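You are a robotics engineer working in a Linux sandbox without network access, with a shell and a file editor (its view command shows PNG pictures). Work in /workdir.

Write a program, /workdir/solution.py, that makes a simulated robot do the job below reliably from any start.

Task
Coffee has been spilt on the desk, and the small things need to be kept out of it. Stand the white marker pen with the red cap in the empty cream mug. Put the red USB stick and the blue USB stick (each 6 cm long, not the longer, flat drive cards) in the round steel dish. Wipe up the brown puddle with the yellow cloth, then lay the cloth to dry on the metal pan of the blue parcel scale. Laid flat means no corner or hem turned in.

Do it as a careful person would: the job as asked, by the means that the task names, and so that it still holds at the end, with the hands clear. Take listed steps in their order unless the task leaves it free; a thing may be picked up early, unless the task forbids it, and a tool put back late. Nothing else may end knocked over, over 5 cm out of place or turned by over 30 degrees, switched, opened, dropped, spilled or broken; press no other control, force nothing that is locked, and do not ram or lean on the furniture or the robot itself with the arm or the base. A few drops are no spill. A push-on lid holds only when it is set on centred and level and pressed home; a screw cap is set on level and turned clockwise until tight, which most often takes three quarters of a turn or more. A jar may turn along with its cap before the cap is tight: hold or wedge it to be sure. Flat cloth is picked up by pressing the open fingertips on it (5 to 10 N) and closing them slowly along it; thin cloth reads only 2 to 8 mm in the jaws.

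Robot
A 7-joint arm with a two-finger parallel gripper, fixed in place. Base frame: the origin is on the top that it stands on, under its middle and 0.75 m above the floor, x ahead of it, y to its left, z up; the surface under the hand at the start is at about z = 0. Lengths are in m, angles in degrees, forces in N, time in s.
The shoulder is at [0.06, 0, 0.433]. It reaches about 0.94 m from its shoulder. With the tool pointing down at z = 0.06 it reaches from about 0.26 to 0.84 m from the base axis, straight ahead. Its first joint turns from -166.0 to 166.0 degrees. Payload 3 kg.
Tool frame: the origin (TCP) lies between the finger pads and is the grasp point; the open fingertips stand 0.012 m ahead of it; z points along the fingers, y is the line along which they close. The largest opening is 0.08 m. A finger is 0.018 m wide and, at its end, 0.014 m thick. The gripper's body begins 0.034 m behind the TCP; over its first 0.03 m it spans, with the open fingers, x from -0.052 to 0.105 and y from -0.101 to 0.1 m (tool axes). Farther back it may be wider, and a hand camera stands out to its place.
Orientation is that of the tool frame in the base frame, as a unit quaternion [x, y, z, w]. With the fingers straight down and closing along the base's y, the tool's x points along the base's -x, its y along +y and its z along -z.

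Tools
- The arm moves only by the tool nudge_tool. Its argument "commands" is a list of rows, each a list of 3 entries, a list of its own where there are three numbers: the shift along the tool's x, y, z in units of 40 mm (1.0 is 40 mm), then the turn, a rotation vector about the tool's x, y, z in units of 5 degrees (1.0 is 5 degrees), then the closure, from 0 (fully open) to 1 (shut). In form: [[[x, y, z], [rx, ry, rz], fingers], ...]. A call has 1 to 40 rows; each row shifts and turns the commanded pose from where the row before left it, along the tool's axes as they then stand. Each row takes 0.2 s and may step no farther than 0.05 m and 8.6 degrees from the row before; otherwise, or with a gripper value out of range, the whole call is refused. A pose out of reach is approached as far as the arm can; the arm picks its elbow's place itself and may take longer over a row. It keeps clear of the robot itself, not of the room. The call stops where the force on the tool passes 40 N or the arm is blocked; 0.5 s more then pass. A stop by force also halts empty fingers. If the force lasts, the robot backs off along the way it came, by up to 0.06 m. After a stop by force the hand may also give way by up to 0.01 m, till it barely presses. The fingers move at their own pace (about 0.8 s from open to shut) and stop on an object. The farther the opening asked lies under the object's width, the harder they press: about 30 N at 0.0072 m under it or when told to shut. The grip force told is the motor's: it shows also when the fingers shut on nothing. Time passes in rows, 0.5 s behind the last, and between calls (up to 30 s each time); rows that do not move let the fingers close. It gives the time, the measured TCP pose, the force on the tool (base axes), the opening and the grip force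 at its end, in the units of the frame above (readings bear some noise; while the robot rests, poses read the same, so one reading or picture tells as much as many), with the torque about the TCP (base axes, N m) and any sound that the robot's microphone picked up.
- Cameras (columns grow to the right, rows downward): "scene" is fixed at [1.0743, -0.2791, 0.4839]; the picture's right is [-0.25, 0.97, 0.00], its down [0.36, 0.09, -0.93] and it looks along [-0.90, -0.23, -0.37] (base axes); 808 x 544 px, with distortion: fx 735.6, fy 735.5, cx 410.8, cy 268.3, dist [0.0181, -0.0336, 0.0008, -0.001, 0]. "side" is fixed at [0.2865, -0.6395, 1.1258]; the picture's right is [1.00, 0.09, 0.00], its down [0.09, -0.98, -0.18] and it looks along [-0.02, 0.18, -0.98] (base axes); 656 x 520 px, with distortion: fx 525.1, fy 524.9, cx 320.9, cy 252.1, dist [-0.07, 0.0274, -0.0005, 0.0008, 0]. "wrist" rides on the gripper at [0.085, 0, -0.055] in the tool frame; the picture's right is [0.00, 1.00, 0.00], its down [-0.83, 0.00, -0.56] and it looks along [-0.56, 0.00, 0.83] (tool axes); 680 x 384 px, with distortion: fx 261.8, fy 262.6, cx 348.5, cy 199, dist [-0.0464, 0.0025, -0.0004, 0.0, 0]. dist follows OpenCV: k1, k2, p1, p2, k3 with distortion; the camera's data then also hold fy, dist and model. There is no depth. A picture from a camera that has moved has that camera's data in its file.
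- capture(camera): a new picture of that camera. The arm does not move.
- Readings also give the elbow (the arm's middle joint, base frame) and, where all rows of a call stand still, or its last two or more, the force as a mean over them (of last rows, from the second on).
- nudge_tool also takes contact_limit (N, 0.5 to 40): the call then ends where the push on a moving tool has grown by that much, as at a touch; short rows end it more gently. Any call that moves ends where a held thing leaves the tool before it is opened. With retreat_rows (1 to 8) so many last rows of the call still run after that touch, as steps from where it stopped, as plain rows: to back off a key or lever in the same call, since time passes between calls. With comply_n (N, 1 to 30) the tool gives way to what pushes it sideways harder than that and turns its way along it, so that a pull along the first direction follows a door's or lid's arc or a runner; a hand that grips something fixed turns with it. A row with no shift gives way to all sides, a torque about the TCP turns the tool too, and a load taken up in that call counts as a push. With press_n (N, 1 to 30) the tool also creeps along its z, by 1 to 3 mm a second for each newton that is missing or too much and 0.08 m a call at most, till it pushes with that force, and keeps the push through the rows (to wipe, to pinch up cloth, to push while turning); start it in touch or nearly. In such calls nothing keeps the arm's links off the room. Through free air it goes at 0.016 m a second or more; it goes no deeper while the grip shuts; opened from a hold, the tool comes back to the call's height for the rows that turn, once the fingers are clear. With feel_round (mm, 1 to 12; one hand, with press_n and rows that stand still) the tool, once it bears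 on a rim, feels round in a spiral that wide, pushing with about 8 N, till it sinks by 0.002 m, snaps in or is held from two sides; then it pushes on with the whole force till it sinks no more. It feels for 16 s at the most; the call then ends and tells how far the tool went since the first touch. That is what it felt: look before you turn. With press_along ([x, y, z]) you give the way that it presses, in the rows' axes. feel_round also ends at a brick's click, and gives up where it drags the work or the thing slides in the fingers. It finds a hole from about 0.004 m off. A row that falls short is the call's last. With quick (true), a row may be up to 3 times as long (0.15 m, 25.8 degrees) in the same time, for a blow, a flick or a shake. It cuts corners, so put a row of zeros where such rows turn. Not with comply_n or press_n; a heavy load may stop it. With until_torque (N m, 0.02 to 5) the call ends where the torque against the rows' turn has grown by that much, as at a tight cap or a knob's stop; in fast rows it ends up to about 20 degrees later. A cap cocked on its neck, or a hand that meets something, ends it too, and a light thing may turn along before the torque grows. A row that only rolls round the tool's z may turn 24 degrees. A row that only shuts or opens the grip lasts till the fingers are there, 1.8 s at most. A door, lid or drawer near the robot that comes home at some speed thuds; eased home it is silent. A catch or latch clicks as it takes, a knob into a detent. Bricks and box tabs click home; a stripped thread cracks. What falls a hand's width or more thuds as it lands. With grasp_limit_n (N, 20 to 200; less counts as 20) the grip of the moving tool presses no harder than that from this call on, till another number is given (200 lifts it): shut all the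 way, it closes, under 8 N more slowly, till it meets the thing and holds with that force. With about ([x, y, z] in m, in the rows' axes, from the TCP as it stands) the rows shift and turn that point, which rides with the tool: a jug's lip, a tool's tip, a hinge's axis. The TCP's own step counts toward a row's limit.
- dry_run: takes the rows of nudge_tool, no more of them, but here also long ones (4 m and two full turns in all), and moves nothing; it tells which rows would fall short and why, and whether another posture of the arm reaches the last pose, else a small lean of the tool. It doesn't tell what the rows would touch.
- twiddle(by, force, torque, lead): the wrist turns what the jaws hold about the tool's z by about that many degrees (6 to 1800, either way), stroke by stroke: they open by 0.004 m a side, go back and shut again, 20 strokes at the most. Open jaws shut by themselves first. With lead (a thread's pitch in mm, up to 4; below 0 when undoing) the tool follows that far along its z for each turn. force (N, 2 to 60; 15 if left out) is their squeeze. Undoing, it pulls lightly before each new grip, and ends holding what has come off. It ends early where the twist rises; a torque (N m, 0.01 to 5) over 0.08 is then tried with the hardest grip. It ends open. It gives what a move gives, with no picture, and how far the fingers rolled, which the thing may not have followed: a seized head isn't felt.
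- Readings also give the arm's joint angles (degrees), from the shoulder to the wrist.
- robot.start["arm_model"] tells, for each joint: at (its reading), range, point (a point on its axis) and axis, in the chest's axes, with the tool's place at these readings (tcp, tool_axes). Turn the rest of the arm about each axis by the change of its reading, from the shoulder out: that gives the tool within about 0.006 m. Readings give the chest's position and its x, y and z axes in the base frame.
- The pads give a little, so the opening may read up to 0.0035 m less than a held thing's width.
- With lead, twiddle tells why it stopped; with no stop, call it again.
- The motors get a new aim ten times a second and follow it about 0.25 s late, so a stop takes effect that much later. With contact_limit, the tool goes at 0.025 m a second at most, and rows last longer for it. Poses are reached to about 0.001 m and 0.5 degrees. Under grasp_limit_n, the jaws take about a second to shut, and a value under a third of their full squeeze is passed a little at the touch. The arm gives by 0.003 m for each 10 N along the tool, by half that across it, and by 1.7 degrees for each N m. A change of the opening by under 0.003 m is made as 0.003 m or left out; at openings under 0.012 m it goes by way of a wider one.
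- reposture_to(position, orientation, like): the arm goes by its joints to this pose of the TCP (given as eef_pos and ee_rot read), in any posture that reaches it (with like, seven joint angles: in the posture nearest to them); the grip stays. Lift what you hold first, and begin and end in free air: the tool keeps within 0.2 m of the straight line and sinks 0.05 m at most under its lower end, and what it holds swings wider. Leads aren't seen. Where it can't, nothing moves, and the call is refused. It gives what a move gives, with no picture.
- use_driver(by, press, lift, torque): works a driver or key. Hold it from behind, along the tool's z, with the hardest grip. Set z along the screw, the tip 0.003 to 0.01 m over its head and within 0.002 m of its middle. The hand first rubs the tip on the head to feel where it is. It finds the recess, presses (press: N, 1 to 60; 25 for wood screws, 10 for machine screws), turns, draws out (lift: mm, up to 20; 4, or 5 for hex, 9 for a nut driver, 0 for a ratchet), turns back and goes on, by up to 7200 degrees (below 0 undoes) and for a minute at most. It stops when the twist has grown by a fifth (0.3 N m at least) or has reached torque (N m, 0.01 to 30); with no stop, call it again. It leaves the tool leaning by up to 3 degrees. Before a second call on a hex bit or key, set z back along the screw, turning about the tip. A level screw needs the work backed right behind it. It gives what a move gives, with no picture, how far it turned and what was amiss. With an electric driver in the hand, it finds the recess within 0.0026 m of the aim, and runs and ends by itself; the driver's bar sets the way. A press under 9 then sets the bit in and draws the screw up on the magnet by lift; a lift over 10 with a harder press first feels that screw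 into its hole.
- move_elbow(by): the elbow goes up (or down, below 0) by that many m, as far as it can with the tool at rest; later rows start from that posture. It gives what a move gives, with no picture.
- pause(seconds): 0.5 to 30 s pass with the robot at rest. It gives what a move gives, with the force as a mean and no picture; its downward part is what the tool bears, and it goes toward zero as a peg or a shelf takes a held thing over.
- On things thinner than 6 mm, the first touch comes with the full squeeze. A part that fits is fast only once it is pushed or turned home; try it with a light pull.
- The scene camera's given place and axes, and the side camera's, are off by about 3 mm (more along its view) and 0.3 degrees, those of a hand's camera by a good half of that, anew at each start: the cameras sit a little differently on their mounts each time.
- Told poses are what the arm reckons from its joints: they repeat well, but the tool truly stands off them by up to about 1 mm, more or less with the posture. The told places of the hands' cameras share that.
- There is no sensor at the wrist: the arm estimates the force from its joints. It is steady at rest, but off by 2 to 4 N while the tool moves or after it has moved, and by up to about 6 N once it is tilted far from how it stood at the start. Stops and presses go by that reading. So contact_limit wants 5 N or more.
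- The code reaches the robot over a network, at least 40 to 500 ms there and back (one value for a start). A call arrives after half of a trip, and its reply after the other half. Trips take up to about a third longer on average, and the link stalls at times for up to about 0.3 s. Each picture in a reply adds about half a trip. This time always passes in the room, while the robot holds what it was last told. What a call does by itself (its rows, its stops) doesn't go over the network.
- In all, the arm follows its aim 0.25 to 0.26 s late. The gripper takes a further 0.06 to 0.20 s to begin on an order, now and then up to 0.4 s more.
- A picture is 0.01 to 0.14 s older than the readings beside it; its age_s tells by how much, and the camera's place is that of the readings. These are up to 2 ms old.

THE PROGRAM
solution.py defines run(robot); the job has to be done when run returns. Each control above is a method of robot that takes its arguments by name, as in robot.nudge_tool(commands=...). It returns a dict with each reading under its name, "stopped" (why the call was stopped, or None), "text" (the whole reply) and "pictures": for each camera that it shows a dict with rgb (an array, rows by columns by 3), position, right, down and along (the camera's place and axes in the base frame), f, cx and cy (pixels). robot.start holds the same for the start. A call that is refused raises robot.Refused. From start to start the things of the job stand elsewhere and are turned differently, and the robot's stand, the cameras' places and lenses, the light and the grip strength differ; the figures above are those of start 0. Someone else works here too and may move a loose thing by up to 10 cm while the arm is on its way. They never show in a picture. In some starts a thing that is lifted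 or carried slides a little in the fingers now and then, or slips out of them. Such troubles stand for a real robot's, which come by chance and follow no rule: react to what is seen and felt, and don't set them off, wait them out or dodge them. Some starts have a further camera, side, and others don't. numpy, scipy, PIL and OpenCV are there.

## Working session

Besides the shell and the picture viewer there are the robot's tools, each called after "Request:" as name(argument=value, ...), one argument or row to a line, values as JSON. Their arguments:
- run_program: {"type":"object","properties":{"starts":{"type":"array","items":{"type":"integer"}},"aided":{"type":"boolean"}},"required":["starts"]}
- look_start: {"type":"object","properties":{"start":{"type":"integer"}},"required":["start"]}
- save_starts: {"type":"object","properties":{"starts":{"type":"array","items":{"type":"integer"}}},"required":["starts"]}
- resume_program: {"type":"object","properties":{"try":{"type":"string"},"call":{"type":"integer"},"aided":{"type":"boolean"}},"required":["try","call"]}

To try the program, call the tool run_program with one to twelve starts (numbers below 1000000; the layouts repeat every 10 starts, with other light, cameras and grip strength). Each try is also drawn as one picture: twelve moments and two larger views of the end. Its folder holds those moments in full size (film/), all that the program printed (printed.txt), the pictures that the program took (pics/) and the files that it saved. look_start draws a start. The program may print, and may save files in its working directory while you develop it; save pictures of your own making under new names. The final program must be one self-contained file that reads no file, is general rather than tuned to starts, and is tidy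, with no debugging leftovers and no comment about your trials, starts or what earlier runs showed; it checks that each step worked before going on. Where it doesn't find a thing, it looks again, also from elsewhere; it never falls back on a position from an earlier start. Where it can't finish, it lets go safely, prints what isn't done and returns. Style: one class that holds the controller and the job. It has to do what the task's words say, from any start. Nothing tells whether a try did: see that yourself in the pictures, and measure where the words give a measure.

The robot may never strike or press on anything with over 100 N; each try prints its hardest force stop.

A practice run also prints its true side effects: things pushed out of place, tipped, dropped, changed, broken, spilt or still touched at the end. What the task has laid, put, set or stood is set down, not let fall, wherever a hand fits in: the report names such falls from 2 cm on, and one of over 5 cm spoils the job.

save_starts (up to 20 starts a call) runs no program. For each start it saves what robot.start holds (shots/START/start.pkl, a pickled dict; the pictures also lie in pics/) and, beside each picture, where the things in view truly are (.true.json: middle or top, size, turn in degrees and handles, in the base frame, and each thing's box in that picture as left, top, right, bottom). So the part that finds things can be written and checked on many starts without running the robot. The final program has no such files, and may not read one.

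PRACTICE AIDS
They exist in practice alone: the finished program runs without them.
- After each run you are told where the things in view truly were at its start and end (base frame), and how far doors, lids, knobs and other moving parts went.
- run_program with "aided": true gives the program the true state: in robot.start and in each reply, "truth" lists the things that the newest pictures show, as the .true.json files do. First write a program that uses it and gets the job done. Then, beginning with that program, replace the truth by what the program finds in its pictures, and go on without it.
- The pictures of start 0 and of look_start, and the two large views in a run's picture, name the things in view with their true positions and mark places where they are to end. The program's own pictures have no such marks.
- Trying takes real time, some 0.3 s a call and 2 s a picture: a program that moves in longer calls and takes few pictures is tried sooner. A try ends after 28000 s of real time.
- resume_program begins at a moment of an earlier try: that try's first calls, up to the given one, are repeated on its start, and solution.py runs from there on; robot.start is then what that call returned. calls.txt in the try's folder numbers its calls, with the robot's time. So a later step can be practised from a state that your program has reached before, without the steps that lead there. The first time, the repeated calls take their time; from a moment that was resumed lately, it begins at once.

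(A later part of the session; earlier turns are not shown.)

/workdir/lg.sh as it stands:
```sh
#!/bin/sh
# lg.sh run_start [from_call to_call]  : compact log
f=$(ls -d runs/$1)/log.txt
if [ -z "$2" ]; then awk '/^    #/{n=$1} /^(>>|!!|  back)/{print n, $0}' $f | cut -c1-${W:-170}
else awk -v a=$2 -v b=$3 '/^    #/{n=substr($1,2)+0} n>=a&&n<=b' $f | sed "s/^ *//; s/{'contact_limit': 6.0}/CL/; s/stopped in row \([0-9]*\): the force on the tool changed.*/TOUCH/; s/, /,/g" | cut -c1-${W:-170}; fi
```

Request:
run_program(
  starts=[70,71,72,73,74,75,76,77,78,79],
  aided=true,
)

```text
start 70: the program ran to its end; ended at 445 s after 326 calls; force stops 0; side effects: usb red was dropped, not set down; usb blue was dropped, not set down; usb stick was let fall 15 cm into its place; usb stick was let fall 11 cm into its place; picture: runs/020_start70/film.png
truly, at the start (base frame, m): marker pen middle [0.156, -0.171, 0.009], turned -15.0 degrees; mug top [0.262, -0.445, 0.007], turned -135.0 degrees; usb stick middle [0.235, -0.576, 0.005], turned -125.0 degrees; dish top [0.156, -0.367, 0.014], turned -138.0 degrees; usb stick middle [0.115, -0.699, 0.005], turned -168.0 degrees; yellow microfibre cloth middle [0.456, -0.46, 0.003], its own corners [[0.57, -0.452, 0.003], [0.451, -0.35, 0.006], [0.346, -0.467, 0.003], [0.465, -0.569, 0.005]], 100% lying open; parcel scale pan top [0.317, -0.687, 0.032], turned 135.0 degrees; mug middle [0.249, -0.458, 0.048], turned -135.0 degrees; steel parts dish middle [0.156, -0.367, 0.021], turned -138.0 degrees; returned memory module middle [0.049, -0.311, 0.002], turned 149.0 degrees; spare heat sink middle [-0.014, -0.509, 0.016], turned 135.0 degrees; spray head middle [-0.028, -0.693, 0.124], slid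 to 0.0 (shut 0.0, open 0.005); paste pot lid middle [-0.099, -0.41, 0.023], turned 135.0 degrees; spare memory module middle [-0.011, -0.279, 0.002], turned 116.0 degrees; thermal paste pot middle [-0.099, -0.41, 0.012], turned 135.0 degrees; rescue disc middle [-0.177, -0.488, 0.063], turned 135.0 degrees
truly, at the end (base frame, m): marker pen middle [0.249, -0.46, 0.072], turned 44.0 degrees; mug top [0.262, -0.445, 0.007], turned -135.0 degrees; usb stick middle [0.16, -0.386, 0.019], turned 25.0 degrees; dish top [0.156, -0.367, 0.014], turned -138.0 degrees; usb stick middle [0.153, -0.338, 0.019], turned 119.0 degrees; yellow microfibre cloth middle [0.314, -0.692, 0.035], its own corners [[0.32, -0.579, 0.035], [0.205, -0.684, 0.036], [0.309, -0.799, 0.035], [0.423, -0.693, 0.036]], 100% lying open; parcel scale pan top [0.317, -0.687, 0.032], turned 135.0 degrees; scale pan middle [0.316, -0.688, 0.03], slid to -0.0 (shut 0.0, open 0.004); parcel scale middle [0.332, -0.672, 0.011], turned 135.0 degrees; scale tare key middle [0.346, -0.57, 0.024], slid to -0.0 (shut 0.0, open 0.002); mug middle [0.249, -0.458, 0.048], turned -135.0 degrees; bud pot lid middle [0.202, -0.937, 0.081], turned 135.0 degrees; cotton bud middle [0.212, -0.923, 0.04], turned -38.0 degrees; cotton bud middle [0.199, -0.92, 0.04], turned 7.0 degrees; cotton bud middle [0.219, -0.935, 0.04], turned -83.0 degrees; cotton bud middle [0.188, -0.926, 0.04], turned 52.0 degrees
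truly, parts that move: spray head slides from 0 (shut) to 5 (open) mm: 0 at the start, 0 to 0 on the way, 0 at the end; scale tare key slides from 0 (shut) to 2 (open) mm: -0 at the start, -0 to -0 on the way, -0 at the end; scale pan slides from 0 (shut) to 4 (open) mm: -0 at the start, -0 to 0.4 on the way, -0 at the end
Trouble: the marker slipped out of the fingers.
Trouble: the marker slipped out of the fingers.
Trouble: the red stick slipped out of the fingers.
Trouble: the blue stick slipped out of the fingers.
The job is done.

start 71: the program ran to its end; ended at 473 s after 422 calls; force stops 0; side effects: usb red was dropped, not set down; usb blue was dropped, not set down; usb stick was let fall 9 cm into its place; usb stick was let fall 10 cm into its place; picture: runs/020_start71/film.png
truly, at the start (base frame, m): marker pen middle [0.274, 0.112, 0.009], turned 3.0 degrees; mug top [0.542, -0.151, 0.007], turned 165.0 degrees; usb stick middle [0.499, -0.253, 0.005], turned 152.0 degrees; dish top [0.37, -0.21, 0.014], turned 180.0 degrees; usb stick middle [0.552, -0.404, 0.005], turned 13.0 degrees; yellow microfibre cloth middle [0.648, -0.004, 0.003], its own corners [[0.723, 0.083, 0.003], [0.566, 0.071, 0.006], [0.575, -0.086, 0.003], [0.732, -0.074, 0.005]], 100% lying open; parcel scale pan top [0.71, -0.262, 0.032], turned 180.0 degrees; paste pot lid middle [0.22, -0.36, 0.023], turned 180.0 degrees; rescue disc middle [0.22, -0.47, 0.063], turned 180.0 degrees; drawer tray middle [0.07, -0.478, 0.618], turned 180.0 degrees; thermal paste pot middle [0.22, -0.36, 0.012], turned 180.0 degrees; blue microfibre cloth middle [0.317, -0.482, 0.603], its own corners [[0.374, -0.429, 0.603], [0.269, -0.429, 0.606], [0.261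, -0.533, 0.603], [0.366, -0.534, 0.604]], 100% lying open; spare memory module middle [0.19, -0.205, 0.002], turned 161.0 degrees; backup disc middle [0.22, -0.498, 0.063], turned 180.0 degrees; returned memory module middle [0.255, -0.185, 0.002], turned -166.0 degrees; memory tester middle [0.05, -0.35, 0.02], turned 180.0 degrees
truly, at the end (base frame, m): marker pen middle [0.369, -0.183, 0.039], turned 31.0 degrees; mug top [0.542, -0.151, 0.007], turned 165.0 degrees; usb stick middle [0.37, -0.245, 0.023], turned -55.0 degrees; dish top [0.37, -0.21, 0.014], turned 180.0 degrees; usb stick middle [0.368, -0.214, 0.023], turned 179.0 degrees; yellow microfibre cloth middle [0.708, -0.263, 0.035], its own corners [[0.631, -0.179, 0.035], [0.625, -0.335, 0.037], [0.781, -0.342, 0.035], [0.785, -0.186, 0.036]], 100% lying open; parcel scale pan top [0.71, -0.262, 0.032], turned 180.0 degrees; scale pan middle [0.71, -0.263, 0.03], slid to -0.0 (shut 0.0, open 0.004); parcel scale middle [0.71, -0.24, 0.011], turned 180.0 degrees; scale tare key middle [0.648, -0.158, 0.024], slid to -0.0 (shut 0.0, open 0.002); mug middle [0.525, -0.147, 0.048], turned 165.0 degrees; bud pot lid middle [0.805, -0.52, 0.081], turned 180.0 degrees; cotton bud middle [0.803, -0.503, 0.04], turned 7.0 degrees; cotton bud middle [0.791, -0.51, 0.04], turned 52.0 degrees; cotton bud middle [0.816, -0.507, 0.04], turned -38.0 degrees; cotton bud middle [0.788, -0.522, 0.04], turned 97.0 degrees
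truly, parts that move: scale tare key slides from 0 (shut) to 2 (open) mm: -0 at the start, -0 to -0 on the way, -0 at the end; scale pan slides from 0 (shut) to 4 (open) mm: -0 at the start, -0 to 0.5 on the way, -0 at the end; spray head slides from 0 (shut) to 5 (open) mm: 0 at the start, 0 to 0 on the way, 0 at the end; top pedestal drawer slides from 0 (shut) to 455 (open) mm: 0 at the start, 0 to 0 on the way, 0 at the end
Trouble: the marker slipped out of the fingers.
Trouble: the fingers did not get the marker.
Trouble: the fingers did not get the marker.
Trouble: the fingers did not get the marker.
Trouble: the fingers did not get the marker.
Trouble: the fingers did not get the marker.
Trouble: the red stick is not where it was.
Trouble: the red stick slipped out of the fingers.
Trouble: the blue stick slipped out of the fingers.
Not done: stand the marker in the mug.

start 72: the program ran to its end; ended at 431 s after 324 calls; force stops 0; side effects: none; picture: runs/020_start72/film.png
truly, at the start (base frame, m): marker pen middle [0.25, 0.299, 0.009], turned -33.0 degrees; mug top [0.41, 0.226, 0.007], turned -45.0 degrees; usb stick middle [0.27, 0.157, 0.005], turned -156.0 degrees; dish top [0.375, 0.078, 0.014], turned -135.0 degrees; usb stick middle [0.556, 0.009, 0.005], turned -2.0 degrees; yellow microfibre cloth middle [0.425, 0.42, 0.003], its own corners [[0.417, 0.535, 0.003], [0.314, 0.415, 0.006], [0.431, 0.311, 0.003], [0.534, 0.43, 0.005]], 100% lying open; parcel scale pan top [0.652, 0.282, 0.032], turned -135.0 degrees; mug middle [0.423, 0.214, 0.048], turned -45.0 degrees; scale tare key middle [0.535, 0.311, 0.024], slid to -0.0 (shut 0.0, open 0.002); steel parts dish middle [0.375, 0.078, 0.021], turned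 -135.0 degrees
truly, at the end (base frame, m): marker pen middle [0.394, 0.227, 0.072], turned -174.0 degrees; mug top [0.41, 0.226, 0.007], turned -45.0 degrees; usb stick middle [0.356, 0.092, 0.019], turned -150.0 degrees; dish top [0.375, 0.078, 0.014], turned -135.0 degrees; usb stick middle [0.386, 0.057, 0.019], turned 15.0 degrees; yellow microfibre cloth middle [0.651, 0.278, 0.035], its own corners [[0.537, 0.281, 0.035], [0.646, 0.168, 0.036], [0.76, 0.275, 0.035], [0.65, 0.387, 0.036]], 100% lying open; parcel scale pan top [0.652, 0.282, 0.032], turned -135.0 degrees; scale pan middle [0.652, 0.281, 0.03], slid to -0.0 (shut 0.0, open 0.004); parcel scale middle [0.636, 0.297, 0.011], turned -135.0 degrees; scale tare key middle [0.535, 0.311, 0.024], slid to -0.0 (shut 0.0, open 0.002); mug middle [0.423, 0.214, 0.048], turned -45.0 degrees; bud pot lid middle [0.902, 0.166, 0.081], turned -135.0 degrees; cotton bud middle [0.888, 0.177, 0.04], turned 52.0 degrees; cotton bud middle [0.884, 0.164, 0.04], turned 97.0 degrees; cotton bud middle [0.9, 0.184, 0.04], turned 7.0 degrees; cotton bud middle [0.891, 0.153, 0.04], turned 142.0 degrees
truly, parts that move: scale tare key slides from 0 (shut) to 2 (open) mm: -0 at the start, -0 to -0 on the way, -0 at the end; scale pan slides from 0 (shut) to 4 (open) mm: -0 at the start, -0 to 0.7 on the way, -0 at the end; spray head slides from 0 (shut) to 5 (open) mm: 0 at the start, 0 to 0 on the way, 0 at the end; top pedestal drawer slides from 0 (shut) to 455 (open) mm: 0 at the start, 0 to 0 on the way, 0 at the end
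Trouble: the marker slipped out of the fingers.
Trouble: the cloth slipped out of the fingers.
The job is done.

start 73: the program ran to its end; ended at 780 s after 791 calls; force stops 0; side effects: usb red was dropped, not set down; usb blue was dropped, not set down; usb stick was let fall 6 cm into its place; usb stick was let fall 7 cm into its place; picture: runs/020_start73/film.png
truly, at the start (base frame, m): marker pen middle [0.198, 0.267, 0.009], turned -111.0 degrees; mug top [0.389, 0.211, 0.007], turned -146.0 degrees; usb stick middle [0.595, 0.235, 0.005], turned 157.0 degrees; dish top [0.484, 0.091, 0.014], turned 45.0 degrees; usb stick middle [0.657, 0.12, 0.005], turned -89.0 degrees; yellow microfibre cloth middle [0.496, 0.42, 0.003], its own corners [[0.488, 0.535, 0.003], [0.385, 0.415, 0.006], [0.502, 0.311, 0.003], [0.605, 0.43, 0.005]], 100% lying open; parcel scale pan top [0.723, 0.281, 0.032], turned -135.0 degrees; mug middle [0.374, 0.201, 0.048], turned -146.0 degrees; scale tare key middle [0.605, 0.311, 0.024], slid to -0.0 (shut 0.0, open 0.002)
truly, at the end (base frame, m): marker pen middle [0.442, 0.202, 0.033], turned -75.0 degrees; mug top [0.389, 0.211, 0.007], turned -146.0 degrees; usb stick middle [0.489, 0.116, 0.019], turned -168.0 degrees; dish top [0.484, 0.091, 0.014], turned 45.0 degrees; usb stick middle [0.502, 0.079, 0.019], turned -113.0 degrees; yellow microfibre cloth middle [0.724, 0.28, 0.035], its own corners [[0.611, 0.284, 0.035], [0.719, 0.171, 0.037], [0.832, 0.278, 0.035], [0.722, 0.39, 0.036]], 100% lying open; parcel scale pan top [0.723, 0.282, 0.032], turned -135.0 degrees; scale pan middle [0.723, 0.281, 0.03], slid to -0.0 (shut 0.0, open 0.004); parcel scale middle [0.707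, 0.297, 0.011], turned -135.0 degrees; scale tare key middle [0.606, 0.311, 0.024], slid to -0.0 (shut 0.0, open 0.002); bud pot lid middle [0.972, 0.166, 0.081], turned -135.0 degrees; cotton bud middle [0.959, 0.177, 0.04], turned 52.0 degrees; cotton bud middle [0.955, 0.164, 0.04], turned 97.0 degrees; cotton bud middle [0.97, 0.183, 0.04], turned 7.0 degrees; cotton bud middle [0.962, 0.153, 0.04], turned 142.0 degrees; cotton bud middle [0.983, 0.18, 0.04], turned -38.0 degrees
truly, parts that move: scale tare key slides from 0 (shut) to 2 (open) mm: -0 at the start, -0 to -0 on the way, -0 at the end; scale pan slides from 0 (shut) to 4 (open) mm: -0 at the start, -0 to 0.5 on the way, -0 at the end; spray head slides from 0 (shut) to 5 (open) mm: 0 at the start, 0 to 0 on the way, 0 at the end; top pedestal drawer slides from 0 (shut) to 455 (open) mm: 0 at the start, 0 to 0 on the way, 0 at the end; test key slides from 0 (shut) to 2 (open) mm: -0 at the start, -0 to -0 on the way, -0 at the end
Trouble: the marker slipped out of the fingers.
Trouble: the marker is not where it was.
Trouble: the marker is not where it was.
Trouble: the marker is not where it was.
Trouble: the marker is not where it was.
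Trouble: the marker is not where it was.
Trouble: the hand met something on its way to the red stick.
Trouble: the hand met something on its way to the red stick.
Trouble: the hand met something on its way to the red stick.
Trouble: the red stick slipped out of the fingers.
Trouble: the blue stick is not where it was.
Trouble: the blue stick slipped out of the fingers.
Not done: stand the marker in the mug.

start 74: the program ran to its end; ended at 844 s after 662 calls; force stops 0; side effects: usb red was dropped, not set down; usb blue was dropped, not set down; usb stick was let fall 6 cm into its place; usb stick was let fall 6 cm into its place; picture: runs/020_start74/film.png
truly, at the start (base frame, m): marker pen middle [0.264, 0.051, 0.009], turned 5.0 degrees; mug top [0.48, 0.089, 0.007], turned 157.0 degrees; usb stick middle [0.492, -0.216, 0.005], turned -140.0 degrees; dish top [0.37, -0.21, 0.014], turned 180.0 degrees; usb stick middle [0.725, -0.416, 0.005], turned -104.0 degrees; yellow microfibre cloth middle [0.648, -0.004, 0.003], its own corners [[0.723, 0.083, 0.003], [0.566, 0.071, 0.006], [0.575, -0.086, 0.003], [0.732, -0.074, 0.005]], 100% lying open; parcel scale pan top [0.71, -0.262, 0.032], turned 180.0 degrees; mug middle [0.464, 0.096, 0.048], turned 157.0 degrees; scale tare key middle [0.648, -0.158, 0.024], slid to -0.0 (shut 0.0, open 0.002); steel parts dish middle [0.37, -0.21, 0.021], turned 180.0 degrees; parcel scale middle [0.71, -0.24, 0.011], turned 180.0 degrees; scale pan middle [0.71, -0.263, 0.03], slid to -0.0 (shut 0.0, open 0.004)
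truly, at the end (base frame, m): marker pen middle [0.467, 0.1, 0.073], turned -47.0 degrees; mug top [0.48, 0.089, 0.007], turned 157.0 degrees; usb stick middle [0.389, -0.232, 0.019], turned 161.0 degrees; dish top [0.372, -0.209, 0.014], turned 177.0 degrees; usb stick middle [0.432, -0.264, 0.005], turned -157.0 degrees; yellow microfibre cloth middle [0.708, -0.262, 0.035], its own corners [[0.629, -0.18, 0.035], [0.627, -0.336, 0.037], [0.783, -0.34, 0.035], [0.785, -0.185, 0.036]], 100% lying open; parcel scale pan top [0.71, -0.262, 0.032], turned 180.0 degrees; scale pan middle [0.71, -0.263, 0.03], slid to -0.0 (shut 0.0, open 0.004); parcel scale middle [0.71, -0.24, 0.011], turned 180.0 degrees; scale tare key middle [0.648, -0.158, 0.024], slid to -0.0 (shut 0.0, open 0.002); bud pot lid middle [0.805, -0.52, 0.081], turned 180.0 degrees; cotton bud middle [0.803, -0.503, 0.04], turned 7.0 degrees; cotton bud middle [0.791, -0.51, 0.04], turned 52.0 degrees; cotton bud middle [0.816, -0.507, 0.04], turned -38.0 degrees; cotton bud middle [0.788, -0.522, 0.04], turned 97.0 degrees; cotton bud middle [0.822, -0.518, 0.04], turned -83.0 degrees
truly, parts that move: scale tare key slides from 0 (shut) to 2 (open) mm: -0 at the start, -0 to -0 on the way, -0 at the end; scale pan slides from 0 (shut) to 4 (open) mm: -0 at the start, -0 to 0.5 on the way, -0 at the end; spray head slides from 0 (shut) to 5 (open) mm: 0 at the start, 0 to 0 on the way, 0 at the end; test key slides from 0 (shut) to 2 (open) mm: -0 at the start, -0 to -0 on the way, -0 at the end
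Trouble: the marker slipped out of the fingers.
Trouble: the red stick is not where it was.
Trouble: the red stick slipped out of the fingers.
Trouble: the blue stick slipped out of the fingers.
Trouble: the hand met something on its way to the blue stick.
Trouble: the blue stick is not where it was.
Trouble: the blue stick is not where it was.
Trouble: the blue stick is nowhere to be seen.
Trouble: the blue stick is not where it was.
Not done: put the blue USB stick in the dish.

start 75: the program ran to its end; ended at 436 s after 279 calls; force stops 0; side effects: usb red was dropped, not set down; usb blue was dropped, not set down; usb stick was let fall 6 cm into its place; usb stick was let fall 8 cm into its place; picture: runs/020_start75/film.png
truly, at the start (base frame, m): marker pen middle [0.266, 0.177, 0.009], turned -171.0 degrees; mug top [0.514, 0.121, 0.007], turned -45.0 degrees; usb stick middle [0.366, 0.156, 0.005], turned -141.0 degrees; dish top [0.41, 0.042, 0.014], turned -135.0 degrees; usb stick middle [0.724, -0.006, 0.005], turned -111.0 degrees; yellow microfibre cloth middle [0.46, 0.385, 0.003], its own corners [[0.452, 0.499, 0.003], [0.35, 0.38, 0.006], [0.467, 0.275, 0.003], [0.569, 0.395, 0.005]], 100% lying open; parcel scale pan top [0.687, 0.246, 0.032], turned -135.0 degrees; rescue disc middle [0.488, -0.247, 0.063], turned -135.0 degrees; backup disc middle [0.507, -0.267, 0.063], turned -135.0 degrees; drivers disc middle [0.527, -0.287, 0.063], turned -135.0 degrees; disc rack middle [0.509, -0.269, 0.023], turned -135.0 degrees; green precision screwdriver middle [0.62, -0.211, 0.068], turned 175.0 degrees; pen pot middle [0.622, -0.184, 0.049], turned -135.0 degrees; red precision screwdriver middle [0.649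, -0.189, 0.068], turned -100.0 degrees; paste pot lid middle [0.41, -0.17, 0.023], turned -135.0 degrees; spray head middle [0.693, -0.099, 0.124], slid to 0.0 (shut 0.0, open 0.005)
truly, at the end (base frame, m): marker pen middle [0.451, 0.176, 0.009], turned 22.0 degrees; mug top [0.514, 0.121, 0.007], turned -45.0 degrees; usb stick middle [0.384, 0.062, 0.019], turned 165.0 degrees; dish top [0.41, 0.042, 0.014], turned -135.0 degrees; usb stick middle [0.401, 0.012, 0.019], turned 179.0 degrees; yellow microfibre cloth middle [0.686, 0.245, 0.035], its own corners [[0.573, 0.246, 0.035], [0.684, 0.134, 0.037], [0.794, 0.245, 0.035], [0.681, 0.353, 0.037]], 100% lying open; parcel scale pan top [0.687, 0.246, 0.032], turned -135.0 degrees; scale pan middle [0.688, 0.246, 0.03], slid to -0.0 (shut 0.0, open 0.004); parcel scale middle [0.672, 0.262, 0.011], turned -135.0 degrees; scale tare key middle [0.57, 0.276, 0.024], slid to -0.0 (shut 0.0, open 0.002); mug middle [0.527, 0.108, 0.048], turned -45.0 degrees; bud pot lid middle [0.937, 0.131, 0.081], turned -135.0 degrees; cotton bud middle [0.923, 0.141, 0.04], turned 52.0 degrees; cotton bud middle [0.92, 0.129, 0.04], turned 97.0 degrees; cotton bud middle [0.935, 0.148, 0.04], turned 7.0 degrees; cotton bud middle [0.926, 0.117, 0.04], turned 142.0 degrees
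truly, parts that move: spray head slides from 0 (shut) to 5 (open) mm: 0 at the start, 0 to 0 on the way, 0 at the end; scale tare key slides from 0 (shut) to 2 (open) mm: -0 at the start, -0 to -0 on the way, -0 at the end; scale pan slides from 0 (shut) to 4 (open) mm: -0 at the start, -0 to 0.5 on the way, -0 at the end
Trouble: the marker slipped out of the fingers.
Trouble: the hand met something on its way to the marker.
Trouble: the arm cannot get there.
Trouble: the arm cannot get there.
Trouble: the arm cannot get there.
Trouble: the arm cannot get there.
Trouble: the red stick slipped out of the fingers.
Trouble: the blue stick slipped out of the fingers.
Not done: stand the marker in the mug.

start 76: the program ran to its end; ended at 206 s after 173 calls; force stops 0; side effects: usb red was dropped, not set down; usb blue was dropped, not set down; usb stick was let fall 9 cm into its place; usb stick was let fall 11 cm into its place; picture: runs/020_start76/film.png
truly, at the start (base frame, m): marker pen middle [0.209, 0.242, 0.009], turned 84.0 degrees; mug top [0.41, 0.226, 0.007], turned -45.0 degrees; usb stick middle [0.51, 0.131, 0.005], turned -87.0 degrees; dish top [0.375, 0.078, 0.014], turned -135.0 degrees; usb stick middle [0.716, 0.067, 0.005], turned 4.0 degrees; yellow microfibre cloth middle [0.425, 0.42, 0.003], its own corners [[0.417, 0.535, 0.003], [0.314, 0.415, 0.006], [0.431, 0.311, 0.003], [0.534, 0.43, 0.005]], 100% lying open; parcel scale pan top [0.652, 0.282, 0.032], turned -135.0 degrees; spray head middle [0.658, -0.064, 0.124], slid to 0.0 (shut 0.0, open 0.005); screen cleaner middle [0.658, -0.064, 0.056], turned -135.0 degrees; pen pot middle [0.587, -0.148, 0.049], turned -135.0 degrees; red precision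 screwdriver middle [0.614, -0.153, 0.068], turned -100.0 degrees; green precision screwdriver middle [0.585, -0.175, 0.068], turned 175.0 degrees; spare heat sink middle [0.474, -0.049, 0.016], turned -135.0 degrees; rescue disc middle [0.452, -0.212, 0.063], turned -135.0 degrees; backup disc middle [0.472, -0.232, 0.063], turned -135.0 degrees; drivers disc middle [0.492, -0.251, 0.063], turned -135.0 degrees
truly, at the end (base frame, m): marker pen middle [0.413, 0.217, 0.069], turned -114.0 degrees; mug top [0.41, 0.226, 0.007], turned -45.0 degrees; usb stick middle [0.397, 0.086, 0.019], turned -4.0 degrees; dish top [0.375, 0.078, 0.014], turned -135.0 degrees; usb stick middle [0.366, 0.051, 0.023], turned 130.0 degrees; yellow microfibre cloth middle [0.425, 0.42, 0.003], its own corners [[0.417, 0.535, 0.003], [0.314, 0.415, 0.006], [0.431, 0.311, 0.003], [0.534, 0.43, 0.005]], 100% lying open; parcel scale pan top [0.652, 0.282, 0.032], turned -135.0 degrees; scale tare key middle [0.535, 0.311, 0.024], slid to -0.0 (shut 0.0, open 0.002); mug middle [0.423, 0.214, 0.048], turned -45.0 degrees; parcel scale middle [0.636, 0.297, 0.011], turned -135.0 degrees; scale pan middle [0.652, 0.281, 0.03], slid to -0.0 (shut 0.0, open 0.004); steel parts dish middle [0.375, 0.078, 0.021], turned -135.0 degrees
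truly, parts that move: spray head slides from 0 (shut) to 5 (open) mm: 0 at the start, 0 to 0 on the way, 0 at the end; scale tare key slides from 0 (shut) to 2 (open) mm: -0 at the start, -0 to -0 on the way, -0 at the end; scale pan slides from 0 (shut) to 4 (open) mm: -0 at the start, -0 to -0 on the way, -0 at the end
Trouble: the marker slipped out of the fingers.
Trouble: the red stick slipped out of the fingers.
Trouble: the blue stick slipped out of the fingers.
Trouble: the arm ran into something.
Trouble: the arm ran into something.
Trouble: the arm ran into something.
Not done: wipe up the puddle; lay the cloth flat on the scale.

start 77: the program ran to its end; ended at 520 s after 428 calls; force stops 0; side effects: usb red was dropped, not set down; usb blue was dropped, not set down; usb stick was let fall 15 cm into its place; usb stick was let fall 13 cm into its place; picture: runs/020_start77/film.png
truly, at the start (base frame, m): marker pen middle [0.309, 0.302, 0.009], turned 129.0 degrees; mug top [0.467, 0.171, 0.007], turned -40.0 degrees; usb stick middle [0.56, 0.075, 0.005], turned 28.0 degrees; dish top [0.332, 0.106, 0.014], turned 134.0 degrees; usb stick middle [0.792, -0.032, 0.005], turned -98.0 degrees; yellow microfibre cloth middle [0.46, 0.385, 0.003], its own corners [[0.452, 0.499, 0.003], [0.35, 0.38, 0.006], [0.467, 0.276, 0.003], [0.569, 0.395, 0.005]], 100% lying open; parcel scale pan top [0.687, 0.246, 0.032], turned -135.0 degrees; mug middle [0.481, 0.159, 0.048], turned -40.0 degrees; scale tare key middle [0.57, 0.276, 0.024], slid to -0.0 (shut 0.0, open 0.002); steel parts dish middle [0.332, 0.106, 0.021], turned 134.0 degrees
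truly, at the end (base frame, m): marker pen middle [0.472, 0.155, 0.072], turned -63.0 degrees; mug top [0.467, 0.171, 0.007], turned -40.0 degrees; usb stick middle [0.321, 0.111, 0.019], turned -55.0 degrees; dish top [0.332, 0.106, 0.014], turned 134.0 degrees; usb stick middle [0.341, 0.124, 0.019], turned -68.0 degrees; yellow microfibre cloth middle [0.687, 0.245, 0.035], its own corners [[0.573, 0.247, 0.035], [0.683, 0.135, 0.037], [0.795, 0.243, 0.035], [0.684, 0.354, 0.036]], 100% lying open; parcel scale pan top [0.687, 0.246, 0.032], turned -135.0 degrees; scale pan middle [0.688, 0.246, 0.03], slid to -0.0 (shut 0.0, open 0.004); parcel scale middle [0.672, 0.262, 0.011], turned -135.0 degrees; scale tare key middle [0.57, 0.276, 0.024], slid to -0.0 (shut 0.0, open 0.002); mug middle [0.481, 0.159, 0.048], turned -40.0 degrees; bud pot lid middle [0.937, 0.131, 0.081], turned -135.0 degrees; cotton bud middle [0.923, 0.142, 0.04], turned 52.0 degrees; cotton bud middle [0.92, 0.129, 0.04], turned 97.0 degrees; cotton bud middle [0.935, 0.148, 0.04], turned 7.0 degrees; cotton bud middle [0.926, 0.117, 0.04], turned 142.0 degrees
truly, parts that move: scale tare key slides from 0 (shut) to 2 (open) mm: -0 at the start, -0 to -0 on the way, -0 at the end; scale pan slides from 0 (shut) to 4 (open) mm: -0 at the start, -0 to 0.5 on the way, -0 at the end; spray head slides from 0 (shut) to 5 (open) mm: 0 at the start, 0 to 0 on the way, 0 at the end
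Trouble: the marker slipped out of the fingers.
Trouble: the marker could not be lined up with the mug.
Trouble: the red stick slipped out of the fingers.
Trouble: the blue stick slipped out of the fingers.
The job is done.

start 78: the program ran to its end; ended at 400 s after 360 calls; force stops 0; side effects: usb red was dropped, not set down; usb blue was dropped, not set down; usb stick was let fall 11 cm into its place; usb stick was let fall 6 cm into its place; picture: runs/020_start78/film.png
truly, at the start (base frame, m): marker pen middle [0.259, -0.093, 0.009], turned -93.0 degrees; mug top [0.45, -0.18, 0.007], turned -90.0 degrees; usb stick middle [0.513, -0.3, 0.005], turned 27.0 degrees; dish top [0.32, -0.26, 0.014], turned 180.0 degrees; usb stick middle [0.559, -0.541, 0.005], turned 47.0 degrees; yellow microfibre cloth middle [0.598, -0.054, 0.003], its own corners [[0.673, 0.033, 0.003], [0.516, 0.021, 0.006], [0.525, -0.136, 0.003], [0.682, -0.124, 0.005]], 100% lying open; parcel scale pan top [0.66, -0.312, 0.032], turned 180.0 degrees; spray head middle [0.42, -0.56, 0.124], slid to 0.0 (shut 0.0, open 0.005); spare heat sink middle [0.3, -0.42, 0.016], turned 180.0 degrees; steel parts dish middle [0.32, -0.26, 0.021], turned 180.0 degrees; screen cleaner middle [0.42, -0.56, 0.056], turned 180.0 degrees; mug middle [0.45, -0.198, 0.048], turned -90.0 degrees; pen pot middle [0.31, -0.57, 0.049], turned 180.0 degrees; paste pot lid middle [0.17, -0.41, 0.023], turned 180.0 degrees; red precision screwdriver middle [0.325, -0.593, 0.068], turned -145.0 degrees; rescue disc middle [0.17, -0.52, 0.063], turned 180.0 degrees
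truly, at the end (base frame, m): marker pen middle [0.444, -0.194, 0.072], turned 62.0 degrees; mug top [0.45, -0.18, 0.007], turned -90.0 degrees; usb stick middle [0.3, -0.252, 0.019], turned -95.0 degrees; dish top [0.32, -0.26, 0.014], turned 180.0 degrees; usb stick middle [0.338, -0.274, 0.019], turned 45.0 degrees; yellow microfibre cloth middle [0.656, -0.312, 0.035], its own corners [[0.581, -0.227, 0.035], [0.573, -0.384, 0.037], [0.729, -0.392, 0.035], [0.735, -0.235, 0.036]], 100% lying open; parcel scale pan top [0.66, -0.312, 0.032], turned 180.0 degrees; scale pan middle [0.66, -0.313, 0.03], slid to -0.0 (shut 0.0, open 0.004); parcel scale middle [0.66, -0.29, 0.011], turned 180.0 degrees; scale tare key middle [0.598, -0.208, 0.024], slid to -0.0 (shut 0.0, open 0.002); mug middle [0.45, -0.198, 0.048], turned -90.0 degrees; bud pot lid middle [0.755, -0.57, 0.081], turned 180.0 degrees; cotton bud middle [0.753, -0.553, 0.04], turned 7.0 degrees; cotton bud middle [0.741, -0.56, 0.04], turned 52.0 degrees; cotton bud middle [0.766, -0.557, 0.04], turned -38.0 degrees; cotton bud middle [0.738, -0.572, 0.04], turned 97.0 degrees
truly, parts that move: spray head slides from 0 (shut) to 5 (open) mm: 0 at the start, 0 to 0 on the way, 0 at the end; scale tare key slides from 0 (shut) to 2 (open) mm: -0 at the start, -0 to -0 on the way, -0 at the end; scale pan slides from 0 (shut) to 4 (open) mm: -0 at the start, -0 to 0.5 on the way, -0 at the end; top pedestal drawer slides from 0 (shut) to 455 (open) mm: 0 at the start, 0 to 0 on the way, 0 at the end
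Trouble: the marker slipped out of the fingers.
Trouble: the marker is not where it was.
Trouble: the red stick slipped out of the fingers.
Trouble: the blue stick slipped out of the fingers.
The job is done.

start 79: the program ran to its end; ended at 339 s after 287 calls; force stops 1, the hardest at 40 N; side effects: usb blue is still touched; pressed on shelf with the arm or base; picture: runs/020_start79/film.png
truly, at the start (base frame, m): marker pen middle [0.344, -0.023, 0.009], turned 107.0 degrees; mug top [0.514, -0.239, 0.007], turned -171.0 degrees; usb stick middle [0.443, -0.386, 0.005], turned 46.0 degrees; dish top [0.32, -0.26, 0.014], turned 180.0 degrees; usb stick middle [0.545, -0.577, 0.005], turned -69.0 degrees; yellow microfibre cloth middle [0.598, -0.054, 0.003], its own corners [[0.673, 0.033, 0.003], [0.516, 0.021, 0.006], [0.525, -0.136, 0.003], [0.682, -0.124, 0.005]], 100% lying open; parcel scale pan top [0.66, -0.312, 0.032], turned 180.0 degrees; mug middle [0.496, -0.242, 0.048], turned -171.0 degrees; scale tare key middle [0.598, -0.208, 0.024], slid to -0.0 (shut 0.0, open 0.002); steel parts dish middle [0.32, -0.26, 0.021], turned 180.0 degrees; scale pan middle [0.66, -0.313, 0.03], slid to -0.0 (shut 0.0, open 0.004); parcel scale middle [0.66, -0.29, 0.011], turned 180.0 degrees
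truly, at the end (base frame, m): marker pen middle [0.443, -0.266, 0.01], turned -53.0 degrees; mug top [0.514, -0.239, 0.007], turned -171.0 degrees; usb stick middle [0.342, -0.263, 0.019], turned 60.0 degrees; dish top [0.32, -0.26, 0.014], turned 179.0 degrees; usb stick middle [0.415, -0.393, 0.005], turned 98.0 degrees; yellow microfibre cloth middle [0.598, -0.054, 0.003], its own corners [[0.673, 0.033, 0.003], [0.516, 0.021, 0.006], [0.525, -0.136, 0.003], [0.682, -0.124, 0.005]], 100% lying open; parcel scale pan top [0.66, -0.312, 0.032], turned 180.0 degrees; spare heat sink middle [0.3, -0.42, 0.016], turned 180.0 degrees; steel parts dish middle [0.32, -0.26, 0.021], turned 179.0 degrees; screen cleaner middle [0.42, -0.56, 0.056], turned 180.0 degrees; mug middle [0.496, -0.242, 0.048], turned -171.0 degrees; spray head middle [0.42, -0.56, 0.124], slid to 0.0 (shut 0.0, open 0.005); pen pot middle [0.31, -0.57, 0.049], turned 180.0 degrees; red precision screwdriver middle [0.325, -0.593, 0.068], turned -145.0 degrees; green precision screwdriver middle [0.289, -0.588, 0.068], turned 130.0 degrees; thermal paste pot middle [0.17, -0.41, 0.012], turned 180.0 degrees
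truly, parts that move: scale tare key slides from 0 (shut) to 2 (open) mm: -0 at the start, -0 to -0 on the way, -0 at the end; scale pan slides from 0 (shut) to 4 (open) mm: -0 at the start, -0 to -0 on the way, -0 at the end; spray head slides from 0 (shut) to 5 (open) mm: 0 at the start, 0 to 0 on the way, 0 at the end
Trouble: the marker slipped out of the fingers.
Trouble: the hand met something on its way to the marker.
Trouble: the hand met something on its way to the marker.
Trouble: the hand met something on its way to the marker.
Trouble: the hand met something on its way to the marker.
Trouble: the hand met something on its way to the marker.
Trouble: the blue stick slipped out of the fingers.
Trouble: the arm ran into something.
Trouble in letting go: the arm ran into something.
Trouble in letting go: the arm ran into something.
Not done: stand the marker in the mug; put the blue USB stick in the dish; wipe up the puddle; lay the cloth flat on the scale.
```

```bash
cd /workdir
./lg.sh 018_start54 | sed -n 8,16p | cut -c1-100; W=250 ./lg.sh 020_start76 150 175 | grep -v TRUE; echo; W=250 ./lg.sh 020_start79 268 290 | grep -v TRUE
```

```text
#79 >> stow_stick red stick
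#79 >> locate red stick
#86 >> pick red stick {grasp=<[498,-207,15] y40 t12> gap=0.036 pitch=12 cost=1.652}
#95 !! stow_stick RuntimeError('the red stick slipped out of the fingers')
#95 >> let_go
#97 >> stow_stick red stick
#104 >> stow_stick blue stick
#104 >> locate blue stick
#111 >> pick blue stick {grasp=<[724,-403,15] y74 t12> gap=0.036 pitch=12 cost=7.451}
#150 t 176.2 1  <[706,68,15] y-31 t-12> F [1.0,1.0,0.0] gap 0.0173 27.9 q [16,58,-9,101,-2,12,45]  
#151 t 178.0 5  <[698,72,90] y-31 t-12> F [-0.7,0.3,-0.1] gap 0.0173 27.3 q [18,47,-11,109,-2,16,44]  
= choose {cost=15.48 rest=<[359,61,28] y-59 t-12>} cpu0.2
INJECT blue stick 13 16
#153 t 182.4 16  <[388,63,144] y-57 t-11> F [-0.9,0.4,0.7] gap 0.0252 0.1 q [64,17,-44,168,1,-2,78]  ['heard: thud']
#154 t 183.6 3  <[388,63,144] y-57 t-11> F [-0.9,0.5,0.8] gap 0.0252 0.1 q [64,17,-44,168,1,-2,78]  
#155 t 184.8 1  <[388,63,144] y-57 t-11> F [-0.9,0.4,0.8] gap 0.0 21.2 q [64,17,-44,168,1,-2,78]  
!! stow_stick RuntimeError('the blue stick slipped out of the fingers')
>> let_go
#156 t 186.4 3  <[388,63,144] y-57 t-11> F [-0.9,0.4,0.8] gap 0.0201 0.1 q [64,17,-44,168,1,-2,78]  
#157 t 187.5 2  <[387,63,179] y-57 t-11> F [0.1,1.1,0.2] gap 0.0201 0.1 q [98,11,-79,170,-3,6,80]  
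>> stow_stick blue stick
= choose {cost=3.174} cpu0.1
#159 t 190.7 12  <[353,73,221] y14 t12> F [-0.6,0.3,-1.1] gap 0.0796 0.0 q [142,17,-121,165,24,39,-18]  
#160 cap51 wrist
#161 t 191.7 1  <[392,83,222] y14 t11> F [-2.4,1.8,-2.4] gap 0.0796 0.0 q [132,9,-114,158,14,38,-10]  
#162 cap52 wrist
#163 t 192.7 1  <[382,121,220] y14 t11> F [-1.0,-0.3,-0.7] gap 0.0796 0.0 q [136,9,-113,158,16,38,-5]  
#164 cap53 wrist
= stick_in_dish blue stick True cpu1.1
>> wipe_puddle
= choose {cost=41.73} cpu0.2
#166 t 197.3 11  <[492,359,205] y72 t-3> F [-1.7,-0.6,0.8] gap 0.0796 0.0 q [158,-46,-118,122,-54,45,1] stopped in row 11: the arm was blocked; the commanded pose is now the  
#167 t 198.2 2  <[490,358,206] y72 t-3> F [-1.3,0.0,-1.7] gap 0.0796 0.1 q [157,-45,-118,123,-54,45,1] stopped in row 2: the arm was blocked (forearm on something outside);  
!! stains_at RuntimeError('the arm ran into something')
!! find_puddle RuntimeError('the arm ran into something')
!! wipe_puddle RuntimeError('the arm ran into something')
>> let_go
>> wipe_puddle
= choose {cost=43.2} cpu0.2
#169 t 200.6 2  <[495,372,205] y75 t-3> F [-1.5,-0.3,-0.6] gap 0.0796 0.0 q [161,-45,-120,121,-53,44,-2] stopped in row 2: the arm was blocked; the commanded pose is now the m 
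#170 t 201.7 2  <[485,356,207] y71 t-3> F [-2.2,0.1,0.0] gap 0.0796 0.0 q [157,-45,-118,123,-54,45,2] stopped in row 2: the arm was blocked; the commanded pose is now the m 
!! stains_at RuntimeError('the arm ran into something')
!! find_puddle RuntimeError('the arm ran into something')
!! wipe_puddle RuntimeError('the arm ran into something')
>> let_go
>> wipe_puddle
= choose {cost=45.21} cpu0.2
#172 t 204.8 2  <[495,375,208] y75 t-4> F [-1.4,0.9,-1.4] gap 0.0796 0.0 q [161,-45,-120,120,-54,45,-2] stopped in row 2: the arm was blocked (forearm on something outside);  
#173 t 205.9 2  <[483,358,209] y71 t-3> F [-0.8,0.7,0.7] gap 0.0796 0.0 q [156,-45,-117,124,-55,46,3] stopped in row 2: the arm was blocked; the commanded pose is now the m 
!! stains_at RuntimeError('the arm ran into something')
!! find_puddle RuntimeError('the arm ran into something')
!! wipe_puddle RuntimeError('the arm ran into something')
>> let_go
RSS 278

#268 t 315.0 0 {'by': 0.15} <[392,-290,180] y-46 t11> F [0.4,0.7,0.1] gap 0.0799 0.1 q [98,-20,-142,140,-18,38,18]  
= measure blue stick {centre=[412,-404,4] yaw=99.73 lift=0 misfit=0.00766} cpu0.2
= choose {cost=0.9795} cpu0.0
#270 t 317.5 2  <[372,-360,194] y-48 t5> F [0.7,-0.4,0.4] gap 0.0799 0.1 q [93,-19,-144,138,-21,34,15]  
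#271 cap93 wrist
#272 t 318.7 1  <[399,-388,193] y-49 t5> F [1.1,0.0,-0.4] gap 0.0799 0.0 q [92,-26,-142,129,-27,38,19]  
#273 cap94 wrist
#274 t 319.9 1  <[428,-364,193] y-49 t5> F [0.1,-0.5,-1.6] gap 0.0799 0.1 q [95,-26,-141,129,-27,38,23]  
#275 cap95 wrist
= measure blue stick {centre=[413,-403,4] yaw=98.06 lift=0 misfit=0.00693} cpu0.2
= choose {grasp=<[413,-403,14] y-81 t0> gap=0.036 pitch=0 cost=20.03} cpu0.2
>> pick blue stick {grasp=<[413,-403,14] y-81 t0> gap=0.036 pitch=0 cost=20.03}
#277 t 323.4 5  <[414,-403,88] y-81 t0> F [0.6,0.4,0.4] gap 0.0357 0.0 q [97,-43,-151,123,-49,26,67]  
#278 t 325.7 8 CL <[414,-403,59] y-81 t0> F [0.7,0.8,-1.4] gap 0.0357 0.1 q [92,-51,-146,119,-61,30,74]  
= lower 0 cpu0.0
#279 cap96 wrist
= still_there blue stick [3,0,0] cpu0.0
#280 t 329.1 12 CL <[416,-403,13] y-81 t0> F [1.4,-0.3,0.1] gap 0.0357 0.0 q [92,-59,-147,114,-68,30,78]  
= lower 0 cpu0.0
#281 t 330.4 1  <[416,-403,13] y-81 t0> F [1.3,-0.4,0.2] gap 0.0172 30.9 q [92,-59,-147,114,-68,30,78]  
#282 t 332.1 5  <[414,-400,60] y-82 t0> F [-0.8,0.1,0.2] gap 0.0172 31.1 q [88,-53,-142,119,-64,32,76] stopped in row 5: the arm was blocked (forearm on something outside);  
#283 t 333.1 2  <[414,-401,30] y-82 t0> F [-0.6,-0.2,-0.5] gap 0.0172 31.0 q [90,-57,-145,116,-67,31,77]  
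!! pick RuntimeError('the arm ran into something')
!! stow_stick RuntimeError('the arm ran into something')
>> let_go
#284 t 334.4 6  <[413,-398,60] y-82 t0> F [1.2,0.4,-1.3] gap 0.0172 31.7 q [88,-53,-142,119,-65,32,76] stopped in row 3: the arm was blocked (forearm on something outside);  
#285 t 335.5 2  <[413,-398,12] y-82 t0> F [-0.9,0.2,5.9] gap 0.0172 31.0 q [91,-59,-146,114,-69,30,78]  
!! let_go RuntimeError('the arm ran into something')
>> let_go
#286 t 337.7 6  <[416,-396,60] y-81 t0> F [-0.1,-0.2,0.0] gap 0.0172 31.6 q [87,-53,-142,119,-66,33,77] stopped in row 4: the arm was blocked (forearm on something outside);  
#287 t 338.9 2  <[416,-396,13] y-81 t0> F [-1.1,-0.2,1.1] gap 0.0172 31.1 q [91,-60,-146,114,-70,31,79] stopped in row 2: the force on the tool passed its limit at 40 N (the  
!! let_go RuntimeError('the arm ran into something')
RSS 291
```

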